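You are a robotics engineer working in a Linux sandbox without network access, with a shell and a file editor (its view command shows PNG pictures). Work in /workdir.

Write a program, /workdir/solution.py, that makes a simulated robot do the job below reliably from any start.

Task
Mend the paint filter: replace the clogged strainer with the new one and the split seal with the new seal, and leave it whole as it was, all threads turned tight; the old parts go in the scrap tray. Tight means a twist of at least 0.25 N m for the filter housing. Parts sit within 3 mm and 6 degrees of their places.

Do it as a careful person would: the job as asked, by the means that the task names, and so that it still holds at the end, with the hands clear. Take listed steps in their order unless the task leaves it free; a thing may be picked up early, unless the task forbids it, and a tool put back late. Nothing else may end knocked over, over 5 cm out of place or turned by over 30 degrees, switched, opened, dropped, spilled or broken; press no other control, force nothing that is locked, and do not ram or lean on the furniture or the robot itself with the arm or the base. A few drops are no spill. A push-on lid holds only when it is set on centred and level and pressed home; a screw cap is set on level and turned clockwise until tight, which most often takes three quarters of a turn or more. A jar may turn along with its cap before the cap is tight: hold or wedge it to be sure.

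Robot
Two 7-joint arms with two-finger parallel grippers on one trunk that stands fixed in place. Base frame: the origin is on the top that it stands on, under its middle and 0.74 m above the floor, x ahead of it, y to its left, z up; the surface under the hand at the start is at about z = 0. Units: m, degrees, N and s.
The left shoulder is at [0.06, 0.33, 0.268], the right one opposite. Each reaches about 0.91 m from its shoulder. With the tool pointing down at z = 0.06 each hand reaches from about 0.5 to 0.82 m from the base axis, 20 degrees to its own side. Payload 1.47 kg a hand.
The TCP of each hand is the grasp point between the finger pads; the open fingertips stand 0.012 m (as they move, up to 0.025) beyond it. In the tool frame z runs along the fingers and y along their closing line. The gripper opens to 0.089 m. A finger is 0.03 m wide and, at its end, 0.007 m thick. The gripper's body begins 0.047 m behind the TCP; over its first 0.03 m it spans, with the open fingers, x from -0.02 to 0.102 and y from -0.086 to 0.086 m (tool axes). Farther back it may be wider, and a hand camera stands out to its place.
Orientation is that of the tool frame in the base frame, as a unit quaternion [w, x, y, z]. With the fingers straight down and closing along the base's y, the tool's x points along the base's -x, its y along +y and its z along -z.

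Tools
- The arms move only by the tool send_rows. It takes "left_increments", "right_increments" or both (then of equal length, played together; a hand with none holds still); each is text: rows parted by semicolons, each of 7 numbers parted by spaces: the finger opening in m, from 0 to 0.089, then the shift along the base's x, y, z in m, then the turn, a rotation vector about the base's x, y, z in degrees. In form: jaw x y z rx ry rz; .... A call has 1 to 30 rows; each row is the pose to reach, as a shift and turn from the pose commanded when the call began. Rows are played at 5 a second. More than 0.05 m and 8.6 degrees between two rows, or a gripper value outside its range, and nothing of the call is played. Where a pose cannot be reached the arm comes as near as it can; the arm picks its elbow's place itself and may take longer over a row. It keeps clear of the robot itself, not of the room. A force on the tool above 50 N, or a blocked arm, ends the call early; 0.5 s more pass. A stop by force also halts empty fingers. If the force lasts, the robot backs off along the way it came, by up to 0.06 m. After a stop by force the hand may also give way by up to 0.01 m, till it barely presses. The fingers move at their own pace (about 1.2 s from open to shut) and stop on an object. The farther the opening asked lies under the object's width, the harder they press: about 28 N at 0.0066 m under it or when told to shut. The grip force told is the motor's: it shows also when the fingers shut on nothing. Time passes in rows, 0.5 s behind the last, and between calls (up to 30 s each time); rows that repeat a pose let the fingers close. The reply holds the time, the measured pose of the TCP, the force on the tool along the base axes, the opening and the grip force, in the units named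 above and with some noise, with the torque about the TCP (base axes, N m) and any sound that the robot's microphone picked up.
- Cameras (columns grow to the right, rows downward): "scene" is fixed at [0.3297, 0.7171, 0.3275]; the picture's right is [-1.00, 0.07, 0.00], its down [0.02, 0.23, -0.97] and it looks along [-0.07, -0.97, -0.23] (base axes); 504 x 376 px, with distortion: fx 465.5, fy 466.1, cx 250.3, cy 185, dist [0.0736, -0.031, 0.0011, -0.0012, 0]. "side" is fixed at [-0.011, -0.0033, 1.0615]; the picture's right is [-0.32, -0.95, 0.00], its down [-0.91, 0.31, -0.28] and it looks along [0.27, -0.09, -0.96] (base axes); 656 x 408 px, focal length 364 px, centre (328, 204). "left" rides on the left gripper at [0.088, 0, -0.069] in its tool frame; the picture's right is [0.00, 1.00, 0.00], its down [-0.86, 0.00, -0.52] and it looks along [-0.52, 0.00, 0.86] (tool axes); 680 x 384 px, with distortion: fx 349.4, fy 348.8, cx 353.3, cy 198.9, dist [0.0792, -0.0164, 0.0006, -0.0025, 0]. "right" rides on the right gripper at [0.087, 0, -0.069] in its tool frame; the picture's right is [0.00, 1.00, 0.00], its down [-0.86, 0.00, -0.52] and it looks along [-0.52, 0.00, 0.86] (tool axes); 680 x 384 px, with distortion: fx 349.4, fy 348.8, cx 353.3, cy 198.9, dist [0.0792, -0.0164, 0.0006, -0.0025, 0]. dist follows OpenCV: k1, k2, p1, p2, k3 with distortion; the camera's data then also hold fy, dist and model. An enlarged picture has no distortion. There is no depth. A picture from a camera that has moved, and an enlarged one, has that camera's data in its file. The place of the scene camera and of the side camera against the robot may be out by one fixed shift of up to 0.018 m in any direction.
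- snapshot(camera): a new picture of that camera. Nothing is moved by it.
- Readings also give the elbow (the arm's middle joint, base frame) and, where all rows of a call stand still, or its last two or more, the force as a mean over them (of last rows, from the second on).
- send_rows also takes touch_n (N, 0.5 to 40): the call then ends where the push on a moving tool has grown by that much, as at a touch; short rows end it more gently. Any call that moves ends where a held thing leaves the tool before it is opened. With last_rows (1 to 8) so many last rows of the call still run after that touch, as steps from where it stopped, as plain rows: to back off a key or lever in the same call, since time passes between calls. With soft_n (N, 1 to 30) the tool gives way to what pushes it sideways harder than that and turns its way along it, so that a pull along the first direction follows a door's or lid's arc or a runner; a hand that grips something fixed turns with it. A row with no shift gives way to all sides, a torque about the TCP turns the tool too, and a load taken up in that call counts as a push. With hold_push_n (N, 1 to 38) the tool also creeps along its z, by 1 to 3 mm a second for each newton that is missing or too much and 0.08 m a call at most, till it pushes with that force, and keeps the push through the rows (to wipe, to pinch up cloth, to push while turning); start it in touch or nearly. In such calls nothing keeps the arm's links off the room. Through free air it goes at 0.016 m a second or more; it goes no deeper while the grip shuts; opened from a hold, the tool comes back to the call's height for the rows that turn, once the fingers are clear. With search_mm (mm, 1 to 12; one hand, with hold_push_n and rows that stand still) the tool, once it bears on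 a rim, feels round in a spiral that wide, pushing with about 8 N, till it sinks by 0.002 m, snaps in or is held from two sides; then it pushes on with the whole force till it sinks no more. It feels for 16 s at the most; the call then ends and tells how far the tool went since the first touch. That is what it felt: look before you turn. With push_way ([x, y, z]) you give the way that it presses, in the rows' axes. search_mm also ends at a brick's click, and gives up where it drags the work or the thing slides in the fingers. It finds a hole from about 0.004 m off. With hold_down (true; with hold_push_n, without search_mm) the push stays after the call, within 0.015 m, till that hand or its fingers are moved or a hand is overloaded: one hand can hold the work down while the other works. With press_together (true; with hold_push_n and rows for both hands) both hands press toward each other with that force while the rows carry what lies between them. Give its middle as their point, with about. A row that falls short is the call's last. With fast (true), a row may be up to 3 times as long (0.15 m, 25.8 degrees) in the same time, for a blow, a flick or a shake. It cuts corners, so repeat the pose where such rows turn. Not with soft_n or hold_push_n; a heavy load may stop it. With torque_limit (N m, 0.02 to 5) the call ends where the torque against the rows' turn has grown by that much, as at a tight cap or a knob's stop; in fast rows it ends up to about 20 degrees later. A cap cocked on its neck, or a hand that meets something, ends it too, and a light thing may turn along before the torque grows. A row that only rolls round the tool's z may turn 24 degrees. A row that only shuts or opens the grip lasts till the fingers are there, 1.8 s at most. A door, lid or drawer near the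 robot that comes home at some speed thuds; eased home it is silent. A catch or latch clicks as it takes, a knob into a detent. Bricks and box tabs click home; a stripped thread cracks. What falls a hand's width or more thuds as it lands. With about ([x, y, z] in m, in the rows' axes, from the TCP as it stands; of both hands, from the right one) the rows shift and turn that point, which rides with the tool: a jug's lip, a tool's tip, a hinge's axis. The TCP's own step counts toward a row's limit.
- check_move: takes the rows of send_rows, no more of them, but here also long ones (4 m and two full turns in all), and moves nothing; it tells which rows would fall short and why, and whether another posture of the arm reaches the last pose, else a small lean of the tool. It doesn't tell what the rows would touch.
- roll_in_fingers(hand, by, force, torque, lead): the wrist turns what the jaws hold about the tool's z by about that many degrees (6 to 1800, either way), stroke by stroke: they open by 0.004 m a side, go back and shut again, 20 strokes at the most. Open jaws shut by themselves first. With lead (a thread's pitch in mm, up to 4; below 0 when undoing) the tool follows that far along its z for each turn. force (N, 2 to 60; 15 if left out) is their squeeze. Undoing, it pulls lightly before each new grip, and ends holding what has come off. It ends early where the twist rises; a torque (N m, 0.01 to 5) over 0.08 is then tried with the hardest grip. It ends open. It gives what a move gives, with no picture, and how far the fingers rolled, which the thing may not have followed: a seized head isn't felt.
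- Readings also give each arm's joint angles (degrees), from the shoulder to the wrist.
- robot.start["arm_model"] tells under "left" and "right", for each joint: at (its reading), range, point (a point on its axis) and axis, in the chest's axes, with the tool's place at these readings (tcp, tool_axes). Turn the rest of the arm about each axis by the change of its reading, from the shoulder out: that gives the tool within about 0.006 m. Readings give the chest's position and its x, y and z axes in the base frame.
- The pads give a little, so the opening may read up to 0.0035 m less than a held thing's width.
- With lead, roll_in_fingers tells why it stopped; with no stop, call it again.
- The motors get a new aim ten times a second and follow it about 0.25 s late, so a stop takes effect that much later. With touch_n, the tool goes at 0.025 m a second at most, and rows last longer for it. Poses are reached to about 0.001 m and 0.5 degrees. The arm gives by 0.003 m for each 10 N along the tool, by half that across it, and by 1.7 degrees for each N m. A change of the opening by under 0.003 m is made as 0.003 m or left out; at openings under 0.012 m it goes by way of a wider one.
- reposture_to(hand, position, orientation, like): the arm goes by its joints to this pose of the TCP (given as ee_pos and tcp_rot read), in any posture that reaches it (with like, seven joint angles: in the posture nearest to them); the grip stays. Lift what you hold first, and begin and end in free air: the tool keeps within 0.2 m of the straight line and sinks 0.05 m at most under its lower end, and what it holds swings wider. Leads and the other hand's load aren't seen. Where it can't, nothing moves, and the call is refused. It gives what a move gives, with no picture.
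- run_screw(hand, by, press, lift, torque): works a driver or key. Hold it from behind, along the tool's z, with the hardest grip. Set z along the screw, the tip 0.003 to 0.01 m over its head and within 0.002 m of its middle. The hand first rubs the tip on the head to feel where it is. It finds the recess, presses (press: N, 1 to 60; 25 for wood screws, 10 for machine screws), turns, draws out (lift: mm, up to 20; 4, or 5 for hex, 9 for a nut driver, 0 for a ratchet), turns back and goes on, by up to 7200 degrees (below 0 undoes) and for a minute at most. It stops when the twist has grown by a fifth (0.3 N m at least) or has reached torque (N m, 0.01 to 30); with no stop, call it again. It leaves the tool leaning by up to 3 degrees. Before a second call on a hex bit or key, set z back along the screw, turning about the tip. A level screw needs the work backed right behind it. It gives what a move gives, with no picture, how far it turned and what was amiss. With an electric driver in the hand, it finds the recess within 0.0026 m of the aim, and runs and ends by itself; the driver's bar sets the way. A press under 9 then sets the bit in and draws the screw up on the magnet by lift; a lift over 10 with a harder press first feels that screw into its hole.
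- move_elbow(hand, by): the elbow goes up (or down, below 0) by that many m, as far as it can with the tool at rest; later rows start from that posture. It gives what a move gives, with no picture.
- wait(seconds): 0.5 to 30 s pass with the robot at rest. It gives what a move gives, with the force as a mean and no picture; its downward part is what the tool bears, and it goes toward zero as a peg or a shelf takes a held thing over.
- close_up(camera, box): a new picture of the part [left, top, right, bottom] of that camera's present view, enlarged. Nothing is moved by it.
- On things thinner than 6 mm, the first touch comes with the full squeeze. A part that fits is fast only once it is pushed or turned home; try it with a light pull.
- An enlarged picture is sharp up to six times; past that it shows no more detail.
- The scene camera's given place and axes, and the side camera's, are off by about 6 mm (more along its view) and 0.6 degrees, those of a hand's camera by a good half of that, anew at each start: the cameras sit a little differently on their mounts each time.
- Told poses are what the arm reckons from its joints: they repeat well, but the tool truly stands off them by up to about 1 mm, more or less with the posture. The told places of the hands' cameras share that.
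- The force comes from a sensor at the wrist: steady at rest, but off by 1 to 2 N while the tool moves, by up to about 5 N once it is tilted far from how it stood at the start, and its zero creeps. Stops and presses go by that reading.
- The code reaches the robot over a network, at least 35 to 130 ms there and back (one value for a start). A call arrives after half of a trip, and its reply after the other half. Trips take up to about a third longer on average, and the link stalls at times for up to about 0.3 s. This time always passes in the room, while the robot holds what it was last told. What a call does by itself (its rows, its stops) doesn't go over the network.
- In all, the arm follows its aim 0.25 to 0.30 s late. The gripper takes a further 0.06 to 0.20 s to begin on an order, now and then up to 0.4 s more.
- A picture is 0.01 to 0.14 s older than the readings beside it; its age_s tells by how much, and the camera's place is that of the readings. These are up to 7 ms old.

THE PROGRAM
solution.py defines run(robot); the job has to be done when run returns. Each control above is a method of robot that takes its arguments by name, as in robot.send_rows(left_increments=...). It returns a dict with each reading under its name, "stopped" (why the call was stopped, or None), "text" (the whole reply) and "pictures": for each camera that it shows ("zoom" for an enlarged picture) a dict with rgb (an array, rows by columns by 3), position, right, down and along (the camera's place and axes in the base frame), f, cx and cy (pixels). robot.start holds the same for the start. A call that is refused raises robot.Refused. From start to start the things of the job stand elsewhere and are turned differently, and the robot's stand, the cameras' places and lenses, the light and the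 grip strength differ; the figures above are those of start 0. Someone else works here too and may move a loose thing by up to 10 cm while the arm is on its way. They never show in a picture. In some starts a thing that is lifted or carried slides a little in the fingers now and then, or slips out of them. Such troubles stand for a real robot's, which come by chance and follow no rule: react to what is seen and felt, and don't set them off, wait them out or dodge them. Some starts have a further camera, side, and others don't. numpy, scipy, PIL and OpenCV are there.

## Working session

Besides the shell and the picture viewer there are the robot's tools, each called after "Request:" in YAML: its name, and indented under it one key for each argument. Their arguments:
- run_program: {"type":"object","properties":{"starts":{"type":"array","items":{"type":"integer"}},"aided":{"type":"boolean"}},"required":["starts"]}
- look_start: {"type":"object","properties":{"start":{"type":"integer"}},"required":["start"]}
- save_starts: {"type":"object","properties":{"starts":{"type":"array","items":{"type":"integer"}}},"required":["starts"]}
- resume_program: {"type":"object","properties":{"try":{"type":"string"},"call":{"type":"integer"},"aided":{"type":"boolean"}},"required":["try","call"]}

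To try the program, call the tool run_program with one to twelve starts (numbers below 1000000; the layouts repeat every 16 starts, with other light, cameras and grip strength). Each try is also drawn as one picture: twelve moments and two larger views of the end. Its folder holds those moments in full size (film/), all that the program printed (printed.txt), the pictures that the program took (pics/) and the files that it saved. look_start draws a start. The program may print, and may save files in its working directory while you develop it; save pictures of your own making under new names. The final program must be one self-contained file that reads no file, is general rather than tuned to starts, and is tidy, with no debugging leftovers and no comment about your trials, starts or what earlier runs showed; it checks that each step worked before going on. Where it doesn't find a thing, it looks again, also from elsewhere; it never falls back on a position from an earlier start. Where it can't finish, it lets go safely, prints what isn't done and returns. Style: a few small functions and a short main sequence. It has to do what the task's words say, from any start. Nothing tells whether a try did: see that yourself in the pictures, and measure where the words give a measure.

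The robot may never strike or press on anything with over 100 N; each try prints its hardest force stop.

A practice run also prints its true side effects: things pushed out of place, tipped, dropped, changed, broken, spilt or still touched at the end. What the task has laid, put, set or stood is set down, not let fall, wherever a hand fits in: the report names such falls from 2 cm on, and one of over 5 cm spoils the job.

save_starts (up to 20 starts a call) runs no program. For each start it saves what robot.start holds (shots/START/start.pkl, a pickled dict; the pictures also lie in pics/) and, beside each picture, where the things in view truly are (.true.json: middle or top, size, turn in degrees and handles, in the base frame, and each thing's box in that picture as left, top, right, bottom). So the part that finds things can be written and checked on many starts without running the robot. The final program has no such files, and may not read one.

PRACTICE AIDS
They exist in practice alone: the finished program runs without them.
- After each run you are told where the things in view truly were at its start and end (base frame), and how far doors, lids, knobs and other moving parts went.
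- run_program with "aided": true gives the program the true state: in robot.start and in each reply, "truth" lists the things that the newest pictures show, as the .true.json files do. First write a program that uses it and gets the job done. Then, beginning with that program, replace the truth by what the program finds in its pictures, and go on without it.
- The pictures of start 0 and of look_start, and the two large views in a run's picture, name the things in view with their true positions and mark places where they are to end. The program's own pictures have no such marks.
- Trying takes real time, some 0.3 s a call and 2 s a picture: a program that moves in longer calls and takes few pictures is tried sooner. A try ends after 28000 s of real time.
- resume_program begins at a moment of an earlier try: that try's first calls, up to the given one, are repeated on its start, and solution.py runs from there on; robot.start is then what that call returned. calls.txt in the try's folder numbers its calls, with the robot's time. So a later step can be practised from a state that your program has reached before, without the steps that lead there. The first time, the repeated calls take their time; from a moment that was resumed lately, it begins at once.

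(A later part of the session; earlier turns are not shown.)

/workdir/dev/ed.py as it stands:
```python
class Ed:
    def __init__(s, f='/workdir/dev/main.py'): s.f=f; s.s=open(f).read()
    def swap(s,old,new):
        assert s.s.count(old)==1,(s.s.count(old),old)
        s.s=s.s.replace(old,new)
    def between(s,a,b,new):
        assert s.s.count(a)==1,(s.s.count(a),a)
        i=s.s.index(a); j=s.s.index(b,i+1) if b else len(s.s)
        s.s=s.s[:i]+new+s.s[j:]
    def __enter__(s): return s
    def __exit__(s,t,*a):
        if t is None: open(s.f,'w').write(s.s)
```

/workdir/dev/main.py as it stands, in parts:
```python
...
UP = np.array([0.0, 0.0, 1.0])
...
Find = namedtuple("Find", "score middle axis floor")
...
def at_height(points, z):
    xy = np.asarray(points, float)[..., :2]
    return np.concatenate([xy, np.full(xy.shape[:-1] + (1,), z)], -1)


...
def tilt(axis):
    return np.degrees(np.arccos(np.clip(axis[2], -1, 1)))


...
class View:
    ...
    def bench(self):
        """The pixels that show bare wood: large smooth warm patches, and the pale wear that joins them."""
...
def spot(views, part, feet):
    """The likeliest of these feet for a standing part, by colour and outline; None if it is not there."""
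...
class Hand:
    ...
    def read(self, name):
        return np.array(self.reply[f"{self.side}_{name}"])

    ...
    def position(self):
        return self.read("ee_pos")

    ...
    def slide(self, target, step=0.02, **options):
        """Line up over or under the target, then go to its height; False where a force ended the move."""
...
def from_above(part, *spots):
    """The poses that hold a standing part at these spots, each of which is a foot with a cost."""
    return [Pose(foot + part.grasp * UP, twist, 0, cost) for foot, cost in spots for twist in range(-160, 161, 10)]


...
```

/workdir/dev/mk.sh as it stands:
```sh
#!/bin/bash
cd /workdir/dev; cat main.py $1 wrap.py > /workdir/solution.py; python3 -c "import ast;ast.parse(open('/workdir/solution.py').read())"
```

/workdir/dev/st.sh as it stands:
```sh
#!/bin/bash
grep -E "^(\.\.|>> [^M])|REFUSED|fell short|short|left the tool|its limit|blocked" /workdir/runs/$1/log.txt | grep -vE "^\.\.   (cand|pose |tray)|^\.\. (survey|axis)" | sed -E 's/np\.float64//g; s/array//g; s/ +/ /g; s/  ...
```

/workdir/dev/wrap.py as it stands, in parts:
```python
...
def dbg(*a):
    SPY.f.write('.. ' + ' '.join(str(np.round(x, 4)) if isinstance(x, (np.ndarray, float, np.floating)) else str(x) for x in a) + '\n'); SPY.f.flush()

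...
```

Request:
run_program:
  starts: [65,66,67,69,71,72,73,74]
  aided: true

```text
start 65: the program crashed; ended at 371 s after 196 calls; force stops 0; side effects: pf old mesh was dropped, not set down; picture: runs/021_start65/film.png
truly, at the start (base frame, m): new seal middle [0.585, -0.059, 0.005], turned 26.0 degrees; new strainer middle [0.349, 0.003, 0.035], turned -29.0 degrees; filter housing middle [0.57, 0.05, 0.117], turned 0.0 degrees; split seal middle [0.57, 0.05, 0.056], turned 0.0 degrees; scrap tray top [0.23, -0.04, 0.004], turned 0.0 degrees; scrap tray middle [0.23, -0.04, 0.018], turned 0.0 degrees; leaflet middle [0.721, 0.194, 0.235], turned -36.0 degrees
truly, at the end (base frame, m): filter core middle [0.505, 0.253, 0.008], turned 20.0 degrees; new seal middle [0.585, -0.059, 0.005], turned 26.0 degrees; new strainer middle [0.349, 0.003, 0.035], turned -29.0 degrees; filter retainer middle [0.38, 0.15, 0.011], turned 45.0 degrees; filter housing middle [0.44, -0.11, 0.057], turned 44.0 degrees; clogged strainer middle [0.183, -0.001, 0.039], turned 13.0 degrees; split seal middle [0.57, 0.05, 0.056], turned 0.0 degrees; scrap tray top [0.23, -0.04, 0.004], turned 0.0 degrees; leaflet middle [0.721, 0.194, 0.235], turned -36.0 degrees; scrap tray middle [0.23, -0.04, 0.018], turned 0.0 degrees
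Traceback (most recent call last):
  File "solution.py", line 985, in run
    _run(SPY)
    ~~~~^^^^^
  File "solution.py", line 900, in run
    move(hand, bench, *steps[0])
    ~~~~^^^^^^^^^^^^^^^^^^^^^^^^
  File "solution.py", line 938, in move
    _move(hand, bench, part, put)
    ~~~~~^^^^^^^^^^^^^^^^^^^^^^^^
  File "solution.py", line 870, in move
    stand_up(hand, bench, part, axis, views)
    ~~~~~~~~^^^^^^^^^^^^^^^^^^^^^^^^^^^^^^^^
  File "solution.py", line 850, in stand_up
    if not (grasp(hand, bench, part, side_grips(hand, part, middle, axis), views, middle[2]) and hand.comes_away()):
            ~~~~~^^^^^^^^^^^^^^^^^^^^^^^^^^^^^^^^^^^^^^^^^^^^^^^^^^^^^^^^^^^^^^^^^^^^^^^^^^^
  File "solution.py", line 719, in grasp
    target = hover(hand, bench, part, poses, LOOK, views).point
             ~~~~~^^^^^^^^^^^^^^^^^^^^^^^^^^^^^^^^^^^^^^^
  File "solution.py", line 709, in hover
    for pose in bench.by_room(hand, part, poses, views)[:40]:
                ~~~~~~~~~~~~~^^^^^^^^^^^^^^^^^^^^^^^^^^
  File "solution.py", line 578, in by_room
    dbg('  poses', part.name, len(poses), [(round(p.twist), round(p.pitch), round(float(cost(p)), 3)) for p in ranked[:3]])
                              ~~~^^^^^^^
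TypeError: object of type 'generator' has no len()

start 66: the program crashed; ended at 206 s after 131 calls; force stops 0; side effects: none; picture: runs/021_start66/film.png
truly, at the start (base frame, m): new seal middle [0.456, 0.297, 0.005], turned 96.0 degrees; new strainer middle [0.476, 0.183, 0.035], turned -28.0 degrees; filter housing middle [0.375, 0.092, 0.117], turned -135.0 degrees; split seal middle [0.375, 0.092, 0.056], turned -135.0 degrees; scrap tray top [0.551, 0.396, 0.004], turned -135.0 degrees; leaflet middle [0.701, 0.088, 0.133], turned -127.0 degrees
truly, at the end (base frame, m): new seal middle [0.456, 0.297, 0.005], turned 96.0 degrees; new strainer middle [0.476, 0.183, 0.035], turned -28.0 degrees; filter retainer middle [0.376, 0.092, 0.152], turned -138.0 degrees; filter housing middle [0.287, 0.241, 0.025], turned 25.0 degrees; clogged strainer middle [0.375, 0.091, 0.106], turned -136.0 degrees; split seal middle [0.375, 0.092, 0.056], turned -135.0 degrees; scrap tray top [0.551, 0.396, 0.004], turned -135.0 degrees; scrap tray middle [0.551, 0.396, 0.018], turned -135.0 degrees
Traceback (most recent call last):
  File "solution.py", line 985, in run
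    _run(SPY)
    ~~~~^^^^^
  File "solution.py", line 900, in run
    move(hand, bench, *steps[0])
    ~~~~^^^^^^^^^^^^^^^^^^^^^^^^
  File "solution.py", line 938, in move
    _move(hand, bench, part, put)
    ~~~~~^^^^^^^^^^^^^^^^^^^^^^^^
  File "solution.py", line 870, in move
    stand_up(hand, bench, part, axis, views)
    ~~~~~~~~^^^^^^^^^^^^^^^^^^^^^^^^^^^^^^^^
  File "solution.py", line 850, in stand_up
    if not (grasp(hand, bench, part, side_grips(hand, part, middle, axis), views, middle[2]) and hand.comes_away()):
            ~~~~~^^^^^^^^^^^^^^^^^^^^^^^^^^^^^^^^^^^^^^^^^^^^^^^^^^^^^^^^^^^^^^^^^^^^^^^^^^^
  File "solution.py", line 719, in grasp
    target = hover(hand, bench, part, poses, LOOK, views).point
             ~~~~~^^^^^^^^^^^^^^^^^^^^^^^^^^^^^^^^^^^^^^^
  File "solution.py", line 709, in hover
    for pose in bench.by_room(hand, part, poses, views)[:40]:
                ~~~~~~~~~~~~~^^^^^^^^^^^^^^^^^^^^^^^^^^
  File "solution.py", line 578, in by_room
    dbg('  poses', part.name, len(poses), [(round(p.twist), round(p.pitch), round(float(cost(p)), 3)) for p in ranked[:3]])
                              ~~~^^^^^^^
TypeError: object of type 'generator' has no len()

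start 67: the program crashed; ended at 245 s after 148 calls; force stops 0; side effects: none; picture: runs/021_start67/film.png
truly, at the start (base frame, m): new seal middle [0.283, -0.075, 0.005], turned -53.0 degrees; new strainer middle [0.157, -0.093, 0.035], turned -43.0 degrees; filter housing middle [0.25, -0.22, 0.117], turned -90.0 degrees; split seal middle [0.25, -0.22, 0.056], turned -90.0 degrees; scrap tray top [0.16, 0.12, 0.004], turned -90.0 degrees; leaflet middle [0.496, -0.028, 0.133], turned -89.0 degrees; scrap tray middle [0.16, 0.12, 0.018], turned -90.0 degrees
truly, at the end (base frame, m): filter core middle [0.25, -0.22, 0.104], turned -90.0 degrees; new seal middle [0.283, -0.075, 0.005], turned -53.0 degrees; new strainer middle [0.157, -0.093, 0.035], turned -43.0 degrees; filter retainer middle [0.083, -0.017, 0.014], turned -79.0 degrees; filter housing middle [0.32, 0.25, 0.057], turned 23.0 degrees; clogged strainer middle [0.25, -0.22, 0.106], turned -90.0 degrees; split seal middle [0.25, -0.22, 0.056], turned -90.0 degrees; scrap tray top [0.16, 0.12, 0.004], turned -90.0 degrees; scrap tray middle [0.16, 0.12, 0.018], turned -90.0 degrees; leaflet middle [0.496, -0.028, 0.133], turned -89.0 degrees
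Traceback (most recent call last):
  File "solution.py", line 985, in run
    _run(SPY)
    ~~~~^^^^^
  File "solution.py", line 900, in run
    move(hand, bench, *steps[0])
    ~~~~^^^^^^^^^^^^^^^^^^^^^^^^
  File "solution.py", line 938, in move
    _move(hand, bench, part, put)
    ~~~~~^^^^^^^^^^^^^^^^^^^^^^^^
  File "solution.py", line 870, in move
    stand_up(hand, bench, part, axis, views)
    ~~~~~~~~^^^^^^^^^^^^^^^^^^^^^^^^^^^^^^^^
  File "solution.py", line 850, in stand_up
    if not (grasp(hand, bench, part, side_grips(hand, part, middle, axis), views, middle[2]) and hand.comes_away()):
            ~~~~~^^^^^^^^^^^^^^^^^^^^^^^^^^^^^^^^^^^^^^^^^^^^^^^^^^^^^^^^^^^^^^^^^^^^^^^^^^^
  File "solution.py", line 719, in grasp
    target = hover(hand, bench, part, poses, LOOK, views).point
             ~~~~~^^^^^^^^^^^^^^^^^^^^^^^^^^^^^^^^^^^^^^^
  File "solution.py", line 709, in hover
    for pose in bench.by_room(hand, part, poses, views)[:40]:
                ~~~~~~~~~~~~~^^^^^^^^^^^^^^^^^^^^^^^^^^
  File "solution.py", line 578, in by_room
    dbg('  poses', part.name, len(poses), [(round(p.twist), round(p.pitch), round(float(cost(p)), 3)) for p in ranked[:3]])
                              ~~~^^^^^^^
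TypeError: object of type 'generator' has no len()

start 69: the program crashed; ended at 727 s after 362 calls; force stops 0; side effects: pf old mesh was dropped, not set down; picture: runs/021_start69/film.png
truly, at the start (base frame, m): new seal middle [0.282, 0.211, 0.005], turned -27.0 degrees; new strainer middle [0.528, 0.148, 0.035], turned -92.0 degrees; filter housing middle [0.375, 0.092, 0.117], turned -135.0 degrees; split seal middle [0.375, 0.092, 0.056], turned -135.0 degrees; scrap tray top [0.424, 0.398, 0.004], turned -25.0 degrees; scrap tray middle [0.424, 0.398, 0.018], turned -25.0 degrees
truly, at the end (base frame, m): filter core middle [0.374, 0.092, 0.104], turned -134.0 degrees; new seal middle [0.375, 0.092, 0.056], turned -35.0 degrees; new strainer middle [0.52, 0.184, 0.013], turned -35.0 degrees; filter retainer middle [0.259, -0.07, 0.011], turned -100.0 degrees; filter housing middle [0.199, 0.05, 0.057], turned -67.0 degrees; clogged strainer middle [0.368, 0.384, 0.039], turned 74.0 degrees; split seal middle [0.458, 0.384, 0.009], turned 11.0 degrees; scrap tray top [0.424, 0.398, 0.004], turned -25.0 degrees; leaflet middle [0.645, 0.071, 0.133], turned -134.0 degrees; scrap tray middle [0.424, 0.398, 0.018], turned -25.0 degrees
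Traceback (most recent call last):
  File "solution.py", line 985, in run
    _run(SPY)
    ~~~~^^^^^
  File "solution.py", line 900, in run
    move(hand, bench, *steps[0])
    ~~~~^^^^^^^^^^^^^^^^^^^^^^^^
  File "solution.py", line 938, in move
    _move(hand, bench, part, put)
    ~~~~~^^^^^^^^^^^^^^^^^^^^^^^^
  File "solution.py", line 870, in move
    stand_up(hand, bench, part, axis, views)
    ~~~~~~~~^^^^^^^^^^^^^^^^^^^^^^^^^^^^^^^^
  File "solution.py", line 850, in stand_up
    if not (grasp(hand, bench, part, side_grips(hand, part, middle, axis), views, middle[2]) and hand.comes_away()):
            ~~~~~^^^^^^^^^^^^^^^^^^^^^^^^^^^^^^^^^^^^^^^^^^^^^^^^^^^^^^^^^^^^^^^^^^^^^^^^^^^
  File "solution.py", line 719, in grasp
    target = hover(hand, bench, part, poses, LOOK, views).point
             ~~~~~^^^^^^^^^^^^^^^^^^^^^^^^^^^^^^^^^^^^^^^
  File "solution.py", line 709, in hover
    for pose in bench.by_room(hand, part, poses, views)[:40]:
                ~~~~~~~~~~~~~^^^^^^^^^^^^^^^^^^^^^^^^^^
  File "solution.py", line 578, in by_room
    dbg('  poses', part.name, len(poses), [(round(p.twist), round(p.pitch), round(float(cost(p)), 3)) for p in ranked[:3]])
                              ~~~^^^^^^^
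TypeError: object of type 'generator' has no len()

start 71: the program crashed; ended at 212 s after 130 calls; force stops 0; side effects: none; picture: runs/021_start71/film.png
truly, at the start (base frame, m): new seal middle [0.37, 0.21, 0.005], turned -18.0 degrees; new strainer middle [0.466, 0.002, 0.035], turned 56.0 degrees; filter housing middle [0.375, 0.092, 0.117], turned -135.0 degrees; split seal middle [0.375, 0.092, 0.056], turned -135.0 degrees; scrap tray top [0.551, 0.396, 0.004], turned -135.0 degrees
truly, at the end (base frame, m): new seal middle [0.37, 0.21, 0.005], turned -18.0 degrees; new strainer middle [0.466, 0.002, 0.035], turned 56.0 degrees; filter retainer middle [0.375, 0.092, 0.152], turned -135.0 degrees; filter housing middle [0.166, 0.124, 0.025], turned -130.0 degrees; clogged strainer middle [0.375, 0.092, 0.106], turned -135.0 degrees; split seal middle [0.375, 0.092, 0.056], turned -135.0 degrees; scrap tray top [0.551, 0.396, 0.004], turned -135.0 degrees
Traceback (most recent call last):
  File "solution.py", line 985, in run
    _run(SPY)
    ~~~~^^^^^
  File "solution.py", line 900, in run
    move(hand, bench, *steps[0])
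    ~~~~^^^^^^^^^^^^^^^^^^^^^^^^
  File "solution.py", line 938, in move
    _move(hand, bench, part, put)
    ~~~~~^^^^^^^^^^^^^^^^^^^^^^^^
  File "solution.py", line 870, in move
    stand_up(hand, bench, part, axis, views)
    ~~~~~~~~^^^^^^^^^^^^^^^^^^^^^^^^^^^^^^^^
  File "solution.py", line 850, in stand_up
    if not (grasp(hand, bench, part, side_grips(hand, part, middle, axis), views, middle[2]) and hand.comes_away()):
            ~~~~~^^^^^^^^^^^^^^^^^^^^^^^^^^^^^^^^^^^^^^^^^^^^^^^^^^^^^^^^^^^^^^^^^^^^^^^^^^^
  File "solution.py", line 719, in grasp
    target = hover(hand, bench, part, poses, LOOK, views).point
             ~~~~~^^^^^^^^^^^^^^^^^^^^^^^^^^^^^^^^^^^^^^^
  File "solution.py", line 709, in hover
    for pose in bench.by_room(hand, part, poses, views)[:40]:
                ~~~~~~~~~~~~~^^^^^^^^^^^^^^^^^^^^^^^^^^
  File "solution.py", line 578, in by_room
    dbg('  poses', part.name, len(poses), [(round(p.twist), round(p.pitch), round(float(cost(p)), 3)) for p in ranked[:3]])
                              ~~~^^^^^^^
TypeError: object of type 'generator' has no len()

start 72: the program crashed; ended at 213 s after 132 calls; force stops 0; side effects: pf bowl is still touched; picture: runs/021_start72/film.png
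truly, at the start (base frame, m): new seal middle [0.45, 0.015, 0.005], turned -160.0 degrees; new strainer middle [0.423, 0.266, 0.035], turned 136.0 degrees; filter housing middle [0.375, 0.092, 0.117], turned -135.0 degrees; split seal middle [0.375, 0.092, 0.056], turned -135.0 degrees; scrap tray top [0.541, 0.207, 0.004], turned -31.0 degrees; scrap tray middle [0.541, 0.207, 0.018], turned -31.0 degrees
truly, at the end (base frame, m): new seal middle [0.45, 0.015, 0.005], turned -160.0 degrees; new strainer middle [0.423, 0.266, 0.035], turned 136.0 degrees; filter retainer middle [0.375, 0.092, 0.152], turned -135.0 degrees; filter housing middle [0.037, 0.075, 0.025], turned 36.0 degrees; clogged strainer middle [0.375, 0.092, 0.106], turned -135.0 degrees; split seal middle [0.375, 0.092, 0.056], turned -135.0 degrees; scrap tray top [0.541, 0.207, 0.004], turned -31.0 degrees
Traceback (most recent call last):
  File "solution.py", line 985, in run
    _run(SPY)
    ~~~~^^^^^
  File "solution.py", line 900, in run
    move(hand, bench, *steps[0])
    ~~~~^^^^^^^^^^^^^^^^^^^^^^^^
  File "solution.py", line 938, in move
    _move(hand, bench, part, put)
    ~~~~~^^^^^^^^^^^^^^^^^^^^^^^^
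  File "solution.py", line 870, in move
    stand_up(hand, bench, part, axis, views)
    ~~~~~~~~^^^^^^^^^^^^^^^^^^^^^^^^^^^^^^^^
  File "solution.py", line 850, in stand_up
    if not (grasp(hand, bench, part, side_grips(hand, part, middle, axis), views, middle[2]) and hand.comes_away()):
            ~~~~~^^^^^^^^^^^^^^^^^^^^^^^^^^^^^^^^^^^^^^^^^^^^^^^^^^^^^^^^^^^^^^^^^^^^^^^^^^^
  File "solution.py", line 719, in grasp
    target = hover(hand, bench, part, poses, LOOK, views).point
             ~~~~~^^^^^^^^^^^^^^^^^^^^^^^^^^^^^^^^^^^^^^^
  File "solution.py", line 709, in hover
    for pose in bench.by_room(hand, part, poses, views)[:40]:
                ~~~~~~~~~~~~~^^^^^^^^^^^^^^^^^^^^^^^^^^
  File "solution.py", line 578, in by_room
    dbg('  poses', part.name, len(poses), [(round(p.twist), round(p.pitch), round(float(cost(p)), 3)) for p in ranked[:3]])
                              ~~~^^^^^^^
TypeError: object of type 'generator' has no len()

start 73: the program crashed; ended at 281 s after 158 calls; force stops 0; side effects: pf old mesh was dropped, not set down; picture: runs/021_start73/film.png
truly, at the start (base frame, m): new seal middle [0.409, 0.119, 0.005], turned -58.0 degrees; new strainer middle [0.451, 0.044, 0.035], turned -110.0 degrees; filter housing middle [0.52, 0.05, 0.117], turned 0.0 degrees; split seal middle [0.52, 0.05, 0.056], turned 0.0 degrees; scrap tray top [0.18, -0.04, 0.004], turned 0.0 degrees; leaflet middle [0.402, 0.332, 0.133], turned -3.0 degrees
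truly, at the end (base frame, m): filter core middle [0.52, 0.051, 0.104], turned 0.0 degrees; new seal middle [0.409, 0.119, 0.005], turned -58.0 degrees; new strainer middle [0.451, 0.044, 0.035], turned -110.0 degrees; filter retainer middle [0.22, 0.129, 0.011], turned -36.0 degrees; filter housing middle [0.42, -0.11, 0.057], turned 58.0 degrees; clogged strainer middle [0.374, -0.027, 0.013], turned 39.0 degrees; split seal middle [0.52, 0.05, 0.056], turned 0.0 degrees; scrap tray top [0.18, -0.04, 0.004], turned 0.0 degrees; scrap tray middle [0.18, -0.04, 0.018], turned 0.0 degrees; leaflet middle [0.402, 0.332, 0.133], turned -3.0 degrees
Traceback (most recent call last):
  File "solution.py", line 985, in run
    _run(SPY)
    ~~~~^^^^^
  File "solution.py", line 900, in run
    move(hand, bench, *steps[0])
    ~~~~^^^^^^^^^^^^^^^^^^^^^^^^
  File "solution.py", line 938, in move
    _move(hand, bench, part, put)
    ~~~~~^^^^^^^^^^^^^^^^^^^^^^^^
  File "solution.py", line 870, in move
    stand_up(hand, bench, part, axis, views)
    ~~~~~~~~^^^^^^^^^^^^^^^^^^^^^^^^^^^^^^^^
  File "solution.py", line 850, in stand_up
    if not (grasp(hand, bench, part, side_grips(hand, part, middle, axis), views, middle[2]) and hand.comes_away()):
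            ~~~~~^^^^^^^^^^^^^^^^^^^^^^^^^^^^^^^^^^^^^^^^^^^^^^^^^^^^^^^^^^^^^^^^^^^^^^^^^^^
  File "solution.py", line 719, in grasp
    target = hover(hand, bench, part, poses, LOOK, views).point
             ~~~~~^^^^^^^^^^^^^^^^^^^^^^^^^^^^^^^^^^^^^^^
  File "solution.py", line 709, in hover
    for pose in bench.by_room(hand, part, poses, views)[:40]:
                ~~~~~~~~~~~~~^^^^^^^^^^^^^^^^^^^^^^^^^^
  File "solution.py", line 577, in by_room
    ranked = sorted(poses, key=cost)
  File "solution.py", line 575, in cost
    awkward = hand.posture(pose.point, pose.twist, pose.pitch) is None
              ~~~~~~~~~~~~^^^^^^^^^^^^^^^^^^^^^^^^^^^^^^^^^^^^
  File "solution.py", line 437, in posture
    fit = optimize.least_squares(miss, guess, bounds=(np.delete(self.model["range"], 2, 0) + [2, -2]).T)
ValueError: Initial guess is outside of provided bounds

start 74: the program crashed; ended at 220 s after 131 calls; force stops 0; side effects: none; picture: runs/021_start74/film.png
truly, at the start (base frame, m): new seal middle [0.219, -0.035, 0.005], turned 63.0 degrees; new strainer middle [0.319, -0.189, 0.035], turned 66.0 degrees; filter housing middle [0.25, -0.22, 0.117], turned -90.0 degrees; split seal middle [0.25, -0.22, 0.056], turned -90.0 degrees; scrap tray top [0.16, 0.12, 0.004], turned -90.0 degrees; leaflet middle [0.509, -0.142, 0.133], turned -85.0 degrees
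truly, at the end (base frame, m): new seal middle [0.219, -0.035, 0.005], turned 63.0 degrees; new strainer middle [0.319, -0.189, 0.035], turned 66.0 degrees; filter retainer middle [0.25, -0.22, 0.152], turned -90.0 degrees; filter housing middle [0.347, 0.028, 0.025], turned 3.0 degrees; clogged strainer middle [0.25, -0.22, 0.106], turned -90.0 degrees; split seal middle [0.25, -0.22, 0.056], turned -90.0 degrees; scrap tray top [0.16, 0.12, 0.004], turned -90.0 degrees; scrap tray middle [0.16, 0.12, 0.018], turned -90.0 degrees; leaflet middle [0.509, -0.142, 0.133], turned -85.0 degrees
Traceback (most recent call last):
  File "solution.py", line 985, in run
    _run(SPY)
    ~~~~^^^^^
  File "solution.py", line 900, in run
    move(hand, bench, *steps[0])
    ~~~~^^^^^^^^^^^^^^^^^^^^^^^^
  File "solution.py", line 938, in move
    _move(hand, bench, part, put)
    ~~~~~^^^^^^^^^^^^^^^^^^^^^^^^
  File "solution.py", line 870, in move
    stand_up(hand, bench, part, axis, views)
    ~~~~~~~~^^^^^^^^^^^^^^^^^^^^^^^^^^^^^^^^
  File "solution.py", line 850, in stand_up
    if not (grasp(hand, bench, part, side_grips(hand, part, middle, axis), views, middle[2]) and hand.comes_away()):
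            ~~~~~^^^^^^^^^^^^^^^^^^^^^^^^^^^^^^^^^^^^^^^^^^^^^^^^^^^^^^^^^^^^^^^^^^^^^^^^^^^
  File "solution.py", line 719, in grasp
    target = hover(hand, bench, part, poses, LOOK, views).point
             ~~~~~^^^^^^^^^^^^^^^^^^^^^^^^^^^^^^^^^^^^^^^
  File "solution.py", line 709, in hover
    for pose in bench.by_room(hand, part, poses, views)[:40]:
                ~~~~~~~~~~~~~^^^^^^^^^^^^^^^^^^^^^^^^^^
  File "solution.py", line 578, in by_room
    dbg('  poses', part.name, len(poses), [(round(p.twist), round(p.pitch), round(float(cost(p)), 3)) for p in ranked[:3]])
                              ~~~^^^^^^^
TypeError: object of type 'generator' has no len()
```

```bash
cd /workdir/dev && python3 - <<'E'
from ed import Ed
with Ed() as e:
    e.swap("dbg('  poses', part.name, len(poses),","dbg('  poses', part.name, len(ranked),")
    e.swap('''        fit = optimize.least_squares(miss, guess, bounds=(np.delete(self.model["range"], 2, 0) + [2, -2]).T)
''','''        bounds = (np.delete(self.model["range"], 2, 0) + [2, -2]).T
        fit = optimize.least_squares(miss, np.clip(guess, *bounds), bounds=bounds)
''')
E
cd ..; for s in 65 69; do echo == $s; dev/st.sh 021_start$s 150 | grep -vE "touch|poses" | sed -n '/STEP clogged/,/STEP core park/p'; done;  for s in 65 66 67 69 71 72 73 74; do echo == $s; dev/st.sh 021_start$s 150 | grep -E "far|near|weak" | tail -4; done
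```

```text
== 65
.. STEP clogged strainer scrap
.. grasp clogged strainer True off [-0.2 -0. -0.2]
.. INJECTED [ 0.1829 -0.0011 0.2536]
.. slipped clogged strainer [ 0.1829 -0.0011 0.2536]
.. far clogged strainer 0.22 [0.03 0.34 0.04 0.03 0. ] [0.1829 0.0009 0.0423] T[0.184, 0.001, 0.039]t0
.. near clogged strainer 0.3405 [0.1829 0.0009 0.0423] 0.7175 106.1689 T[0.184, 0.001, 0.039]t0
.. grasp clogged strainer True off [0.1811 0.11 0.1032]
.. let go clogged strainer True [ 0.1826 -0.0011 0. ]
.. tray (([ 0.231, -0.039, 0. ]), 0) T[0.23, -0.04, 0.018]t0
.. STEP core park
== 69
.. STEP clogged strainer scrap
.. grasp clogged strainer True off [ 0.15 -0.55 -0.4 ]
.. INJECTED [0.3681 0.3851 0.264 ]
.. slipped clogged strainer [0.3681 0.3851 0.264 ]
.. far clogged strainer 0.22 [0.48 0.07 0.11 0.02 0.12] [0.3696 0.3855 0.0365] T[0.368, 0.385, 0.039]t0
.. near clogged strainer 0.4768 [0.3696 0.3855 0.0365] 1.824 130.8309 T[0.368, 0.385, 0.039]t0
.. grasp clogged strainer True off [-0.0067 -0.2109 0.3 ]
.. let go clogged strainer True [0.3681 0.385 0. ]
.. tray (([0.426, 0.399, 0. ]), 156) T[0.424, 0.398, 0.018]t0
.. STEP core park
== 65
.. far clogged strainer 0.22 [0.03 0.34 0.04 0.03 0. ] [0.1829 0.0009 0.0423] T[0.184, 0.001, 0.039]t0
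.. near clogged strainer 0.3405 [0.1829 0.0009 0.0423] 0.7175 106.1689 T[0.184, 0.001, 0.039]t0
.. far core 0.22 [0.63 0.63 0.09 0.01 0.08] [0.5038 0.2527 0.0102] T[0.505, 0.253, 0.008]t90
.. near core 0.6313 [0.5038 0.2527 0.0102] 87.2404 -69.6271 T[0.505, 0.253, 0.008]t90
== 66
.. far housing 0.22 [0.54 0.54 0.06 0.03 0.04] [0.2873 0.239 0.0259] T[0.287, 0.241, 0.025]t90
.. near housing 0.4179 [0.2863 0.2411 0.026 ] 89.0539 115.7806 T[0.287, 0.241, 0.025]t90
== 67
.. far retainer 0.22 [0.6 0.15 0.07 0.11 0. ] [ 0.0797 -0.0175 0.0146] T[0.083, -0.017, 0.014]t90?
.. near retainer 0.5699 [ 0.0807 -0.0161 0.0149] 91.9006 11.0427 T[0.083, -0.017, 0.014]t90
== 69
.. far clogged strainer 0.22 [0.48 0.07 0.11 0.02 0.12] [0.3696 0.3855 0.0365] T[0.368, 0.385, 0.039]t0
.. near clogged strainer 0.4768 [0.3696 0.3855 0.0365] 1.824 130.8309 T[0.368, 0.385, 0.039]t0
.. far new strainer 0.22 [0.5 0.5 0. ] [0.5213 0.1868 0.0138] T[0.52, 0.184, 0.013]t90
.. near new strainer 0.6123 [0.5204 0.1856 0.013 ] 89.7968 -124.0428 T[0.52, 0.184, 0.013]t90
== 71
.. far housing 0.22 [0.65 0.65 0.07 0.03 0.05] [0.1676 0.1231 0.025 ] T[0.166, 0.124, 0.025]t90
.. near housing 0.5732 [0.1671 0.123 0.0257] 89.0801 140.3267 T[0.166, 0.124, 0.025]t90
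== 72
.. far housing 0.22 [0.31 0.08 0.06 0.08 0.09] [0.0333 0.0756 0.0256] T[0.037, 0.075, 0.025]t90
.. near housing 0.4012 [0.034 0.0763 0.0252] 90.1725 -53.8534 T[0.037, 0.075, 0.025]t90
== 73
.. far clogged strainer 0.22 [0.38 0.02 0.14 0.15 0.14] [ 0.3706 -0.0258 0.0205] T[0.374, -0.027, 0.013]t90
.. near clogged strainer 0.4135 [ 0.3736 -0.0267 0.0176] 82.1016 127.4315 T[0.374, -0.027, 0.013]t90
== 74
.. far housing 0.22 [0.43 0.44 0.02 0.44 0. ] [0.3478 0.0331 0.0275] T[0.347, 0.028, 0.025]t90
.. near housing 0.3854 [0.3473 0.0297 0.0267] 87.9984 -87.8566 T[0.347, 0.028, 0.025]t90
```

```bash
cd /workdir && dev/mk.sh slipper.py
```

```text
(no output)
```

Request:
run_program:
  starts: [75]
  aided: true

```text
start 75: the program ran to its end; ended at 2275 s after 1168 calls; force stops 0; side effects: none; picture: runs/022_start75/film.png
truly, at the start (base frame, m): new seal middle [0.382, 0.05, 0.005], turned 55.0 degrees; new strainer middle [0.376, -0.23, 0.035], turned 21.0 degrees; filter housing middle [0.403, -0.12, 0.117], turned -45.0 degrees; split seal middle [0.403, -0.12, 0.056], turned -45.0 degrees; scrap tray top [0.214, -0.035, 0.004], turned -59.0 degrees; leaflet middle [0.465, 0.2, 0.133], turned -50.0 degrees
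truly, at the end (base frame, m): new seal middle [0.404, -0.12, 0.056], turned 3.0 degrees; new strainer middle [0.402, -0.121, 0.106], turned 150.0 degrees; filter housing middle [0.403, -0.12, 0.117], turned -81.0 degrees; clogged strainer middle [0.221, 0.024, 0.039], turned -55.0 degrees; split seal middle [0.229, -0.062, 0.009], turned 92.0 degrees; scrap tray top [0.215, -0.031, 0.004], turned -58.0 degrees
```

```bash
cd /workdir; dev/st.sh 022_start75 150 | grep -vE "let go .* True|touch|poses|grasp .* True|^.. far|locate|tray"
```

```text
.. STEP housing take_off
.. STEP retainer park
.. STEP clogged strainer scrap
.. STEP core park
.. INJECTED [ 0.356 -0.0356 0.2904]
.. slipped core [ 0.356 -0.0356 0.2904]
.. near core 0.6865 [0.3303 0.0046 0.0096] 87.6116 137.9164 T[0.332, 0.005, 0.008]t90
.. tip core 90 0.0653 0.0446
.. near core 0.7289 [ 0.2174 -0.194 0.0475] 0.2765 165.5935 T[0.219, -0.194, 0.048]t0
.. STEP split seal scrap
.. STEP new seal insert
.. searched new seal [ 2. 1.15 -0.8 ]
.. STEP core insert
.. INJECTED [0.2998 0.0689 0.1278]
.. slipped core [0.2998 0.0689 0.1278]
.. near core 0.7426 [0.2986 0.0687 0.0471] 0.402 49.135 T[0.3, 0.069, 0.048]t0
.. searched core [ 0.2 0.95 -0.3 ]
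.. STEP new strainer insert
.. INJECTED [ 0.3741 -0.2291 0.2069]
.. slipped new strainer [ 0.3741 -0.2291 0.2069]
.. near new strainer 0.601 [ 0.3149 -0.2094 0.0153] 87.4879 158.6976 T[0.317, -0.21, 0.013]t90
.. tip new strainer 77 0.0625 0.0055
.. near new strainer 0.1906 [0.3716 0.0434 0.0345] 1.7869 -55.575 T[0.373, 0.041, 0.042]t179?
.. near new strainer 0.1912 [0.3715 0.0431 0.0354] 1.6457 -56.4213 T[0.373, 0.041, 0.042]t179?
.. near new strainer 0.1893 [0.3721 0.0427 0.0344] 2.4714 -60.2947 T[0.373, 0.041, 0.042]t179?
#522 reposture_to {'hand': 'left', 'position': [0.0200000000000001, -0.14499999999999946, 0.22], 'like': [94.81808077348467, 1.8816361027572843, 0.0, 
#526 reposture_to {'hand': 'left', 'position': [0.0200000000000001, -0.14499999999999946, 0.22], 'like': [94.81806108700908, 1.8686259495631878, 0.0, 
#527 reposture_to {'hand': 'left', 'position': [0.0200000000000001, -0.14499999999999946, 0.22], 'like': [94.81320785697865, 1.8686454797999803, 0.0, 
.. near new strainer 0.0398 [-0.0329 0.0075 0.0343] 42.0473 -62.4407 T[0.373, 0.041, 0.042]t179?
.. near new strainer 0.1777 [0.371 0.043 0.0342] 1.7587 -34.9905 T[0.373, 0.041, 0.042]t179?
#594 reposture_to {'hand': 'left', 'position': [0.0200000000000001, -0.14499999999999946, 0.22], 'like': [94.81808077348467, 1.8816361027572843, 0.0, 
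#598 reposture_to {'hand': 'left', 'position': [0.0200000000000001, -0.14499999999999946, 0.22], 'like': [94.81806108700908, 1.8686259495631878, 0.0, 
#599 reposture_to {'hand': 'left', 'position': [0.0200000000000001, -0.14499999999999946, 0.22], 'like': [94.81320785697865, 1.8686454797999803, 0.0, 
.. near new strainer 0.0437 [-0.1193 0.0605 0.0539] 56.3441 -63.7603 T[0.373, 0.041, 0.042]t179?
.. weak new strainer 0.1912 [0.3715 0.0431 0.0354]
.. STEP retainer insert
.. INJECTED [0.2924 0.0858 0.2266]
.. slipped retainer [0.2924 0.0858 0.2266]
.. near retainer 0.8619 [0.2794 0.1213 0.0143] 177.37 140.6629 T[0.282, 0.119, 0.013]t172?
.. tip retainer 73 0.0235 1.3801
.. near retainer 0.7169 [0.393 0.12 0.0146] 37.3185 -174.2174 T[0.392, 0.118, 0.017]t41
.. grasp retainer False off [-0.219 -0.6825 11.2451]
.. near retainer 0.7488 [0.3911 0.1145 0.0084] 2.0751 -100.9285 T[0.391, 0.112, 0.011]t0
.. STEP housing screw_on
.. INJECTED [ 0.2569 -0.2315 0.2093]
.. slipped housing [ 0.2569 -0.2315 0.2093]
.. near housing 0.4247 [ 0.1284 -0.2531 0.0267] 91.5364 158.9249 T[0.129, -0.251, 0.025]t90
.. tip housing -30 0.0366 1.2195
#823 t=1541.7 send_rows ['0.00000 0.00000 0.00000 0.24040 0.25643 0.35231 0.11961 /26'] p=[0.1753, -0.2709, 0.245] F=[-0.4, -0.1, -2.9] Tz=-0.01 gap=0
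#824 reposture_to {'hand': 'left', 'position': [0.28000000000000036, -0.16999999999999948, 0.29000000000000004], 'like': [66.25366322944507, 13.451019
#825 reposture_to {'hand': 'left', 'position': [0.28000000000000036, -0.1899999999999995, 0.29000000000000004], 'like': [67.0721367838651, 17.37035879
.. near housing 0.4394 [ 0.2085 -0.2056 0.0281] 86.988 174.6006 T[0.21, -0.205, 0.025]t90
.. tip housing 72 0.0809 0.0026
#884 reposture_to {'hand': 'left', 'position': [0.28000000000000036, -0.1899999999999995, 0.29000000000000004], 'like': [67.07586595939989, 17.3842018
#885 reposture_to {'hand': 'left', 'position': [0.2400000000000003, -0.1899999999999995, 0.29000000000000004], 'like': [70.91433524617895, 14.30601605
#886 reposture_to {'hand': 'left', 'position': [0.26000000000000034, -0.20999999999999952, 0.29000000000000004], 'like': [69.68401082783512, 19.880178
#887 reposture_to {'hand': 'left', 'position': [0.28000000000000036, -0.16999999999999948, 0.29000000000000004], 'like': [66.25926537470323, 13.463146
.. near housing 0.1874 [ 0.3452 -0.0039 0.0591] 3.0842 15.5625 T[0.35, -0.003, 0.057]t0
.. near housing 0.0479 [0.3733 0.5109 0.0266] 92.8918 -63.2801 T[0.35, -0.003, 0.057]t0
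.. near housing 0.0351 [ 0.4025 -0.1196 0.0918] 4.0666 -109.3379 T[0.35, -0.003, 0.057]t0
#1020 reposture_to {'hand': 'left', 'position': [0.0200000000000001, -0.14499999999999946, 0.22], 'like': [94.81808077348467, 1.8816361027572843, 0.0,
#1024 reposture_to {'hand': 'left', 'position': [0.0200000000000001, -0.14499999999999946, 0.22], 'like': [94.81806108700908, 1.8686259495631878, 0.0,
#1025 reposture_to {'hand': 'left', 'position': [0.0200000000000001, -0.14499999999999946, 0.22], 'like': [94.81320785697865, 1.8686454797999803, 0.0,
.. near housing 0.0783 [-0.0088 0.0409 0.0146] 101.109 11.3 T[0.35, -0.003, 0.057]t0
.. near housing 0.0365 [ 0.6896 -0.0859 0.0538] 55.1523 29.2184 T[0.35, -0.003, 0.057]t0
#1068 t=1960.9 send_rows ['0.08900 0.00000 0.00000 0.20030 0.09901 -0.12827 -0.08148 /22'] p=[0.4991, -0.1042, 0.3818] F=[-0.1, 0.5, 0.1] Tz=-0.03 gap
.. near housing 0.0395 [ 0.6883 -0.0865 0.0552] 55.6921 22.3487 T[0.35, -0.003, 0.057]t0
.. weak housing 0.1874 [ 0.3452 -0.0039 0.0591]
.. searched housing [ 2.1 -2.75 4.2 ]
.. near housing 0.2159 [ 0.2565 -0.2288 0.0596] 2.9453 23.9629 T[0.26, -0.228, 0.057]t0
.. searched housing [ 1.2 1.95 -0.5 ]
.. tight 1087.0 True
```

```bash
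cd /workdir/dev && python3 - <<'E'
from ed import Ed
with Ed() as e:
    e.swap('''    dbg('  pose', part.name, place, middle, axis, scores.max())
    return Find(scores.max(), middle, axis, place[2])
''','''    dbg('  pose', part.name, place, middle, axis, scores.max())
    if tilt(axis) < 8 and abs(middle[2] - place[2] - part.height / 2) < 0.007:
        foot = spot(views, part, at_height(middle, place[2])[None])
        if foot is not None:
            return Find(1.5 * scores.max(), foot + part.height / 2 * UP, UP, place[2])
    return Find(scores.max(), middle, axis, place[2])
''')
    e.between('''    foot = find.middle - find.axis * part.height / 2
    if np.radians''','def from_above(','''    bench.feet[part] = find.middle - find.axis * part.height / 2
    return find.axis, views


''')
    e.swap('''    untouched = hand.slide(target + 0.008 * UP, 0.005, touch_n=6) and hand.slide(target, 0.002, touch_n=6)
''','''    if hand.slide(target + 0.008 * UP, 0.005, touch_n=6):
        hand.slide(target, 0.002, touch_n=6)
''')
    e.swap("if untouched and hand.position[2] < target[2] + 0.004 or","if hand.position[2] < target[2] + 0.004 or")
E
python3 - <<'E'
import re
s=open('/workdir/dev/ev.py').read()
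print('ok')
E
python3 ev.py '019_*' '020_*' '021_*' '022_*'; cd bench; sed -i "s/{r.score\*100:.0f}\"$/{r.score*100:.0f}{'U' if r.axis is UP else ''}\"/" b5.py; grep -c "'U'" b5.py;  (for k in 0 1; do OMP_NUM_THREADS=1 timeout 560 python3 b5.py $k & done; wait); sort /workdir/tmp/b5_?.txt | sed -E 's/ +/ /g; s/\([0-9]+s\)//g' | awk '{printf "%s;", $0; if (NR%2==0) print ""}'
```

```text
ok
62 Counter({('housing', 0.2): 13, ('core', 0.2): 13, ('retainer', 0.2): 10, ('core', 0.4): 6, ('clogged strainer', 0.2): 6, ('new strainer', 0.2): 4, ('housing', 0.4): 3, ('split seal', 0.2): 3, ('new seal', 0.2): 2, ('new strainer', 0.4): 1, ('clogged strainer', 0.4): 1})
1
clogged s z0.2 50 t 0 h106 d0.00 2 4 12 11 S*40U ;clogged s z0.2 52 t 90 h 17 d0.07 *45 1 16 10 S0 ;
clogged s z0.2 64 t 0 h 39 d0.03 1 *50U 5 2 S0 ;clogged s z0.2 65 t 0 h 39 d0.00 3 *35 4 3 S0 ;
clogged s z0.2 69 t 0 h 39 d0.00 *72U 8 11 4 S12 ;clogged s z0.2 73 t 90 h 13 d0.10 *38 2 16 15 S15 ;
clogged s z0.4 50 t 0 h106 d0.00 9 7 13 6 S*39U ;core z0.2 49 t 90 h 8 d0.02 *49 *49 12 11 S18 ;
core z0.2 49 t180 h 48 d0.00 *96U 3 5 4 S19 ;core z0.2 49 t180 h 48 d0.01 *94U 11 3 5 S15 ;
core z0.2 50 t 0 h104 d0.00 3 13 3 6 S+16 ;core z0.2 50 t 0 h104 d0.05 6 20 4 25 S+28 ;
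core z0.2 52 t 0 h 48 d0.02 *94U 22 18 23 S6 ;core z0.2 52 t 90 h 8 d0.03 *66 25 *66 2 S11 ;
core z0.2 53 t 0 h 48 d0.01 *97U 13 13 11 S2 ;core z0.2 64 t 90 h 8 d0.09 *47 *47 9 *46 S7 ;
core z0.2 65 t 90 h 8 d0.01 *63 *63 2 11 S7 ;core z0.2 75 t 0 h 48 d0.00 *111U 9 *111U 20 S3 ;
core z0.2 75 t 0 h 48 d0.01 *109U *109U 6 10 S9 ;core z0.2 75 t 90 h 8 d0.05 *69 11 11 4 S4 ;
core z0.4 49 t 90 h 8 d0.16 44 11 45 8 S20 ;core z0.4 49 t180 h 48 d0.05 *71U 10 8 5 S21 ;
core z0.4 49 t180 h 48 d0.07 *75U 10 8 5 S21 ;core z0.4 50 t 0 h104 d0.00 13 5 8 16 S+38 ;
core z0.4 50 t 0 h104 d0.09 17 15 19 8 S27 ;core z0.4 64 t 90 h 8 d0.23 54 19 11 14 S17 ;
housing z0.2 49 t 0 h121 d0.02 3 3 4 2 S*19 ;housing z0.2 51 t107 h 43 d0.16 *51 *51 4 +30 S2 ;
housing z0.2 52 t 0 h 57 d0.01 *36U 3 4 9 S4 ;housing z0.2 52 t 90 h 25 d0.02 *47 *47 3 8 S4 ;
housing z0.2 52 t 90 h 25 d0.12 *55 *55 8 9 S3 ;housing z0.2 66 t 90 h 25 d0.11 *54 *54 3 6 S3 ;
housing z0.2 71 t 90 h 25 d0.12 *65 *65 7 3 S5 ;housing z0.2 72 t 90 h 25 d0.29 *31 6 8 6 S9 ;
housing z0.2 74 t 90 h 25 d0.12 *43 *43 2 *43 S0 ;housing z0.2 75 t 0 h 57 d0.00 *32U 3 6 4 S10 ;
housing z0.2 75 t 0 h 57 d0.01 *28U 6 3 8 S2 ;housing z0.2 75 t 90 h 25 d0.05 *51 3 *52 8 S10 ;
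housing z0.2 75 t 90 h 25 d0.13 *54 *54 4 7 S11 ;housing z0.4 49 t 0 h121 d0.06 7 7 13 3 S*27 ;
housing z0.4 52 t 0 h 57 d0.01 *43U 6 2 12 S10 ;housing z0.4 75 t 0 h 57 d0.01 *41U 12 5 3 S8 ;
new seal z0.2 52 t180 h 5 d0.04 *112U S0 ;new seal z0.2 54 t180 h 5 d0.11 *99U S0 ;
new strai z0.2 49 t 0 h106 d0.02 9 9 9 9 S*35U ;new strai z0.2 53 t 90 h 13 d0.10 *42 *42 S0 ;
new strai z0.2 69 t 90 h 13 d0.10 *50 *50 S0 ;new strai z0.2 75 t 90 h 13 d0.06 *58 *58 3 S2 ;
new strai z0.4 49 t 0 h106 d0.06 20 S*35U ;retainer z0.2 52 t 0 h 11 d0.01 *89U S0 ;
retainer z0.2 52 t 90 h 14 d0.08 *48 2 6 4 S0 ;retainer z0.2 53 t 0 h 11 d0.01 *82U S7 ;
retainer z0.2 53 t 90 h 14 d0.13 *46 S1 ;retainer z0.2 54 t 0 h 11 d0.08 *79U 11 10 10 S0 ;
retainer z0.2 54 t 0 h 11 d0.09 *77U 4 7 8 S0 ;retainer z0.2 67 t 90 h 14 d0.20 *61 17 7 12 S0 ;
retainer z0.2 69 t 0 h 11 d0.10 *99U S0 ;retainer z0.2 75 t 0 h 11 d0.10 *112U 13 14 3 S0 ;
retainer z0.2 75 t 41 h 17 d0.11 *72 13 14 3 S0 ;split sea z0.2 52 t 34 h 22 d0.04 *64 11 4 1 S1 ;
split sea z0.2 53 t 0 h 9 d0.00 *109U 5 7 7 S0 ;split sea z0.2 54 t 0 h 9 d0.00 *113U 17 4 11 S0 ;
```

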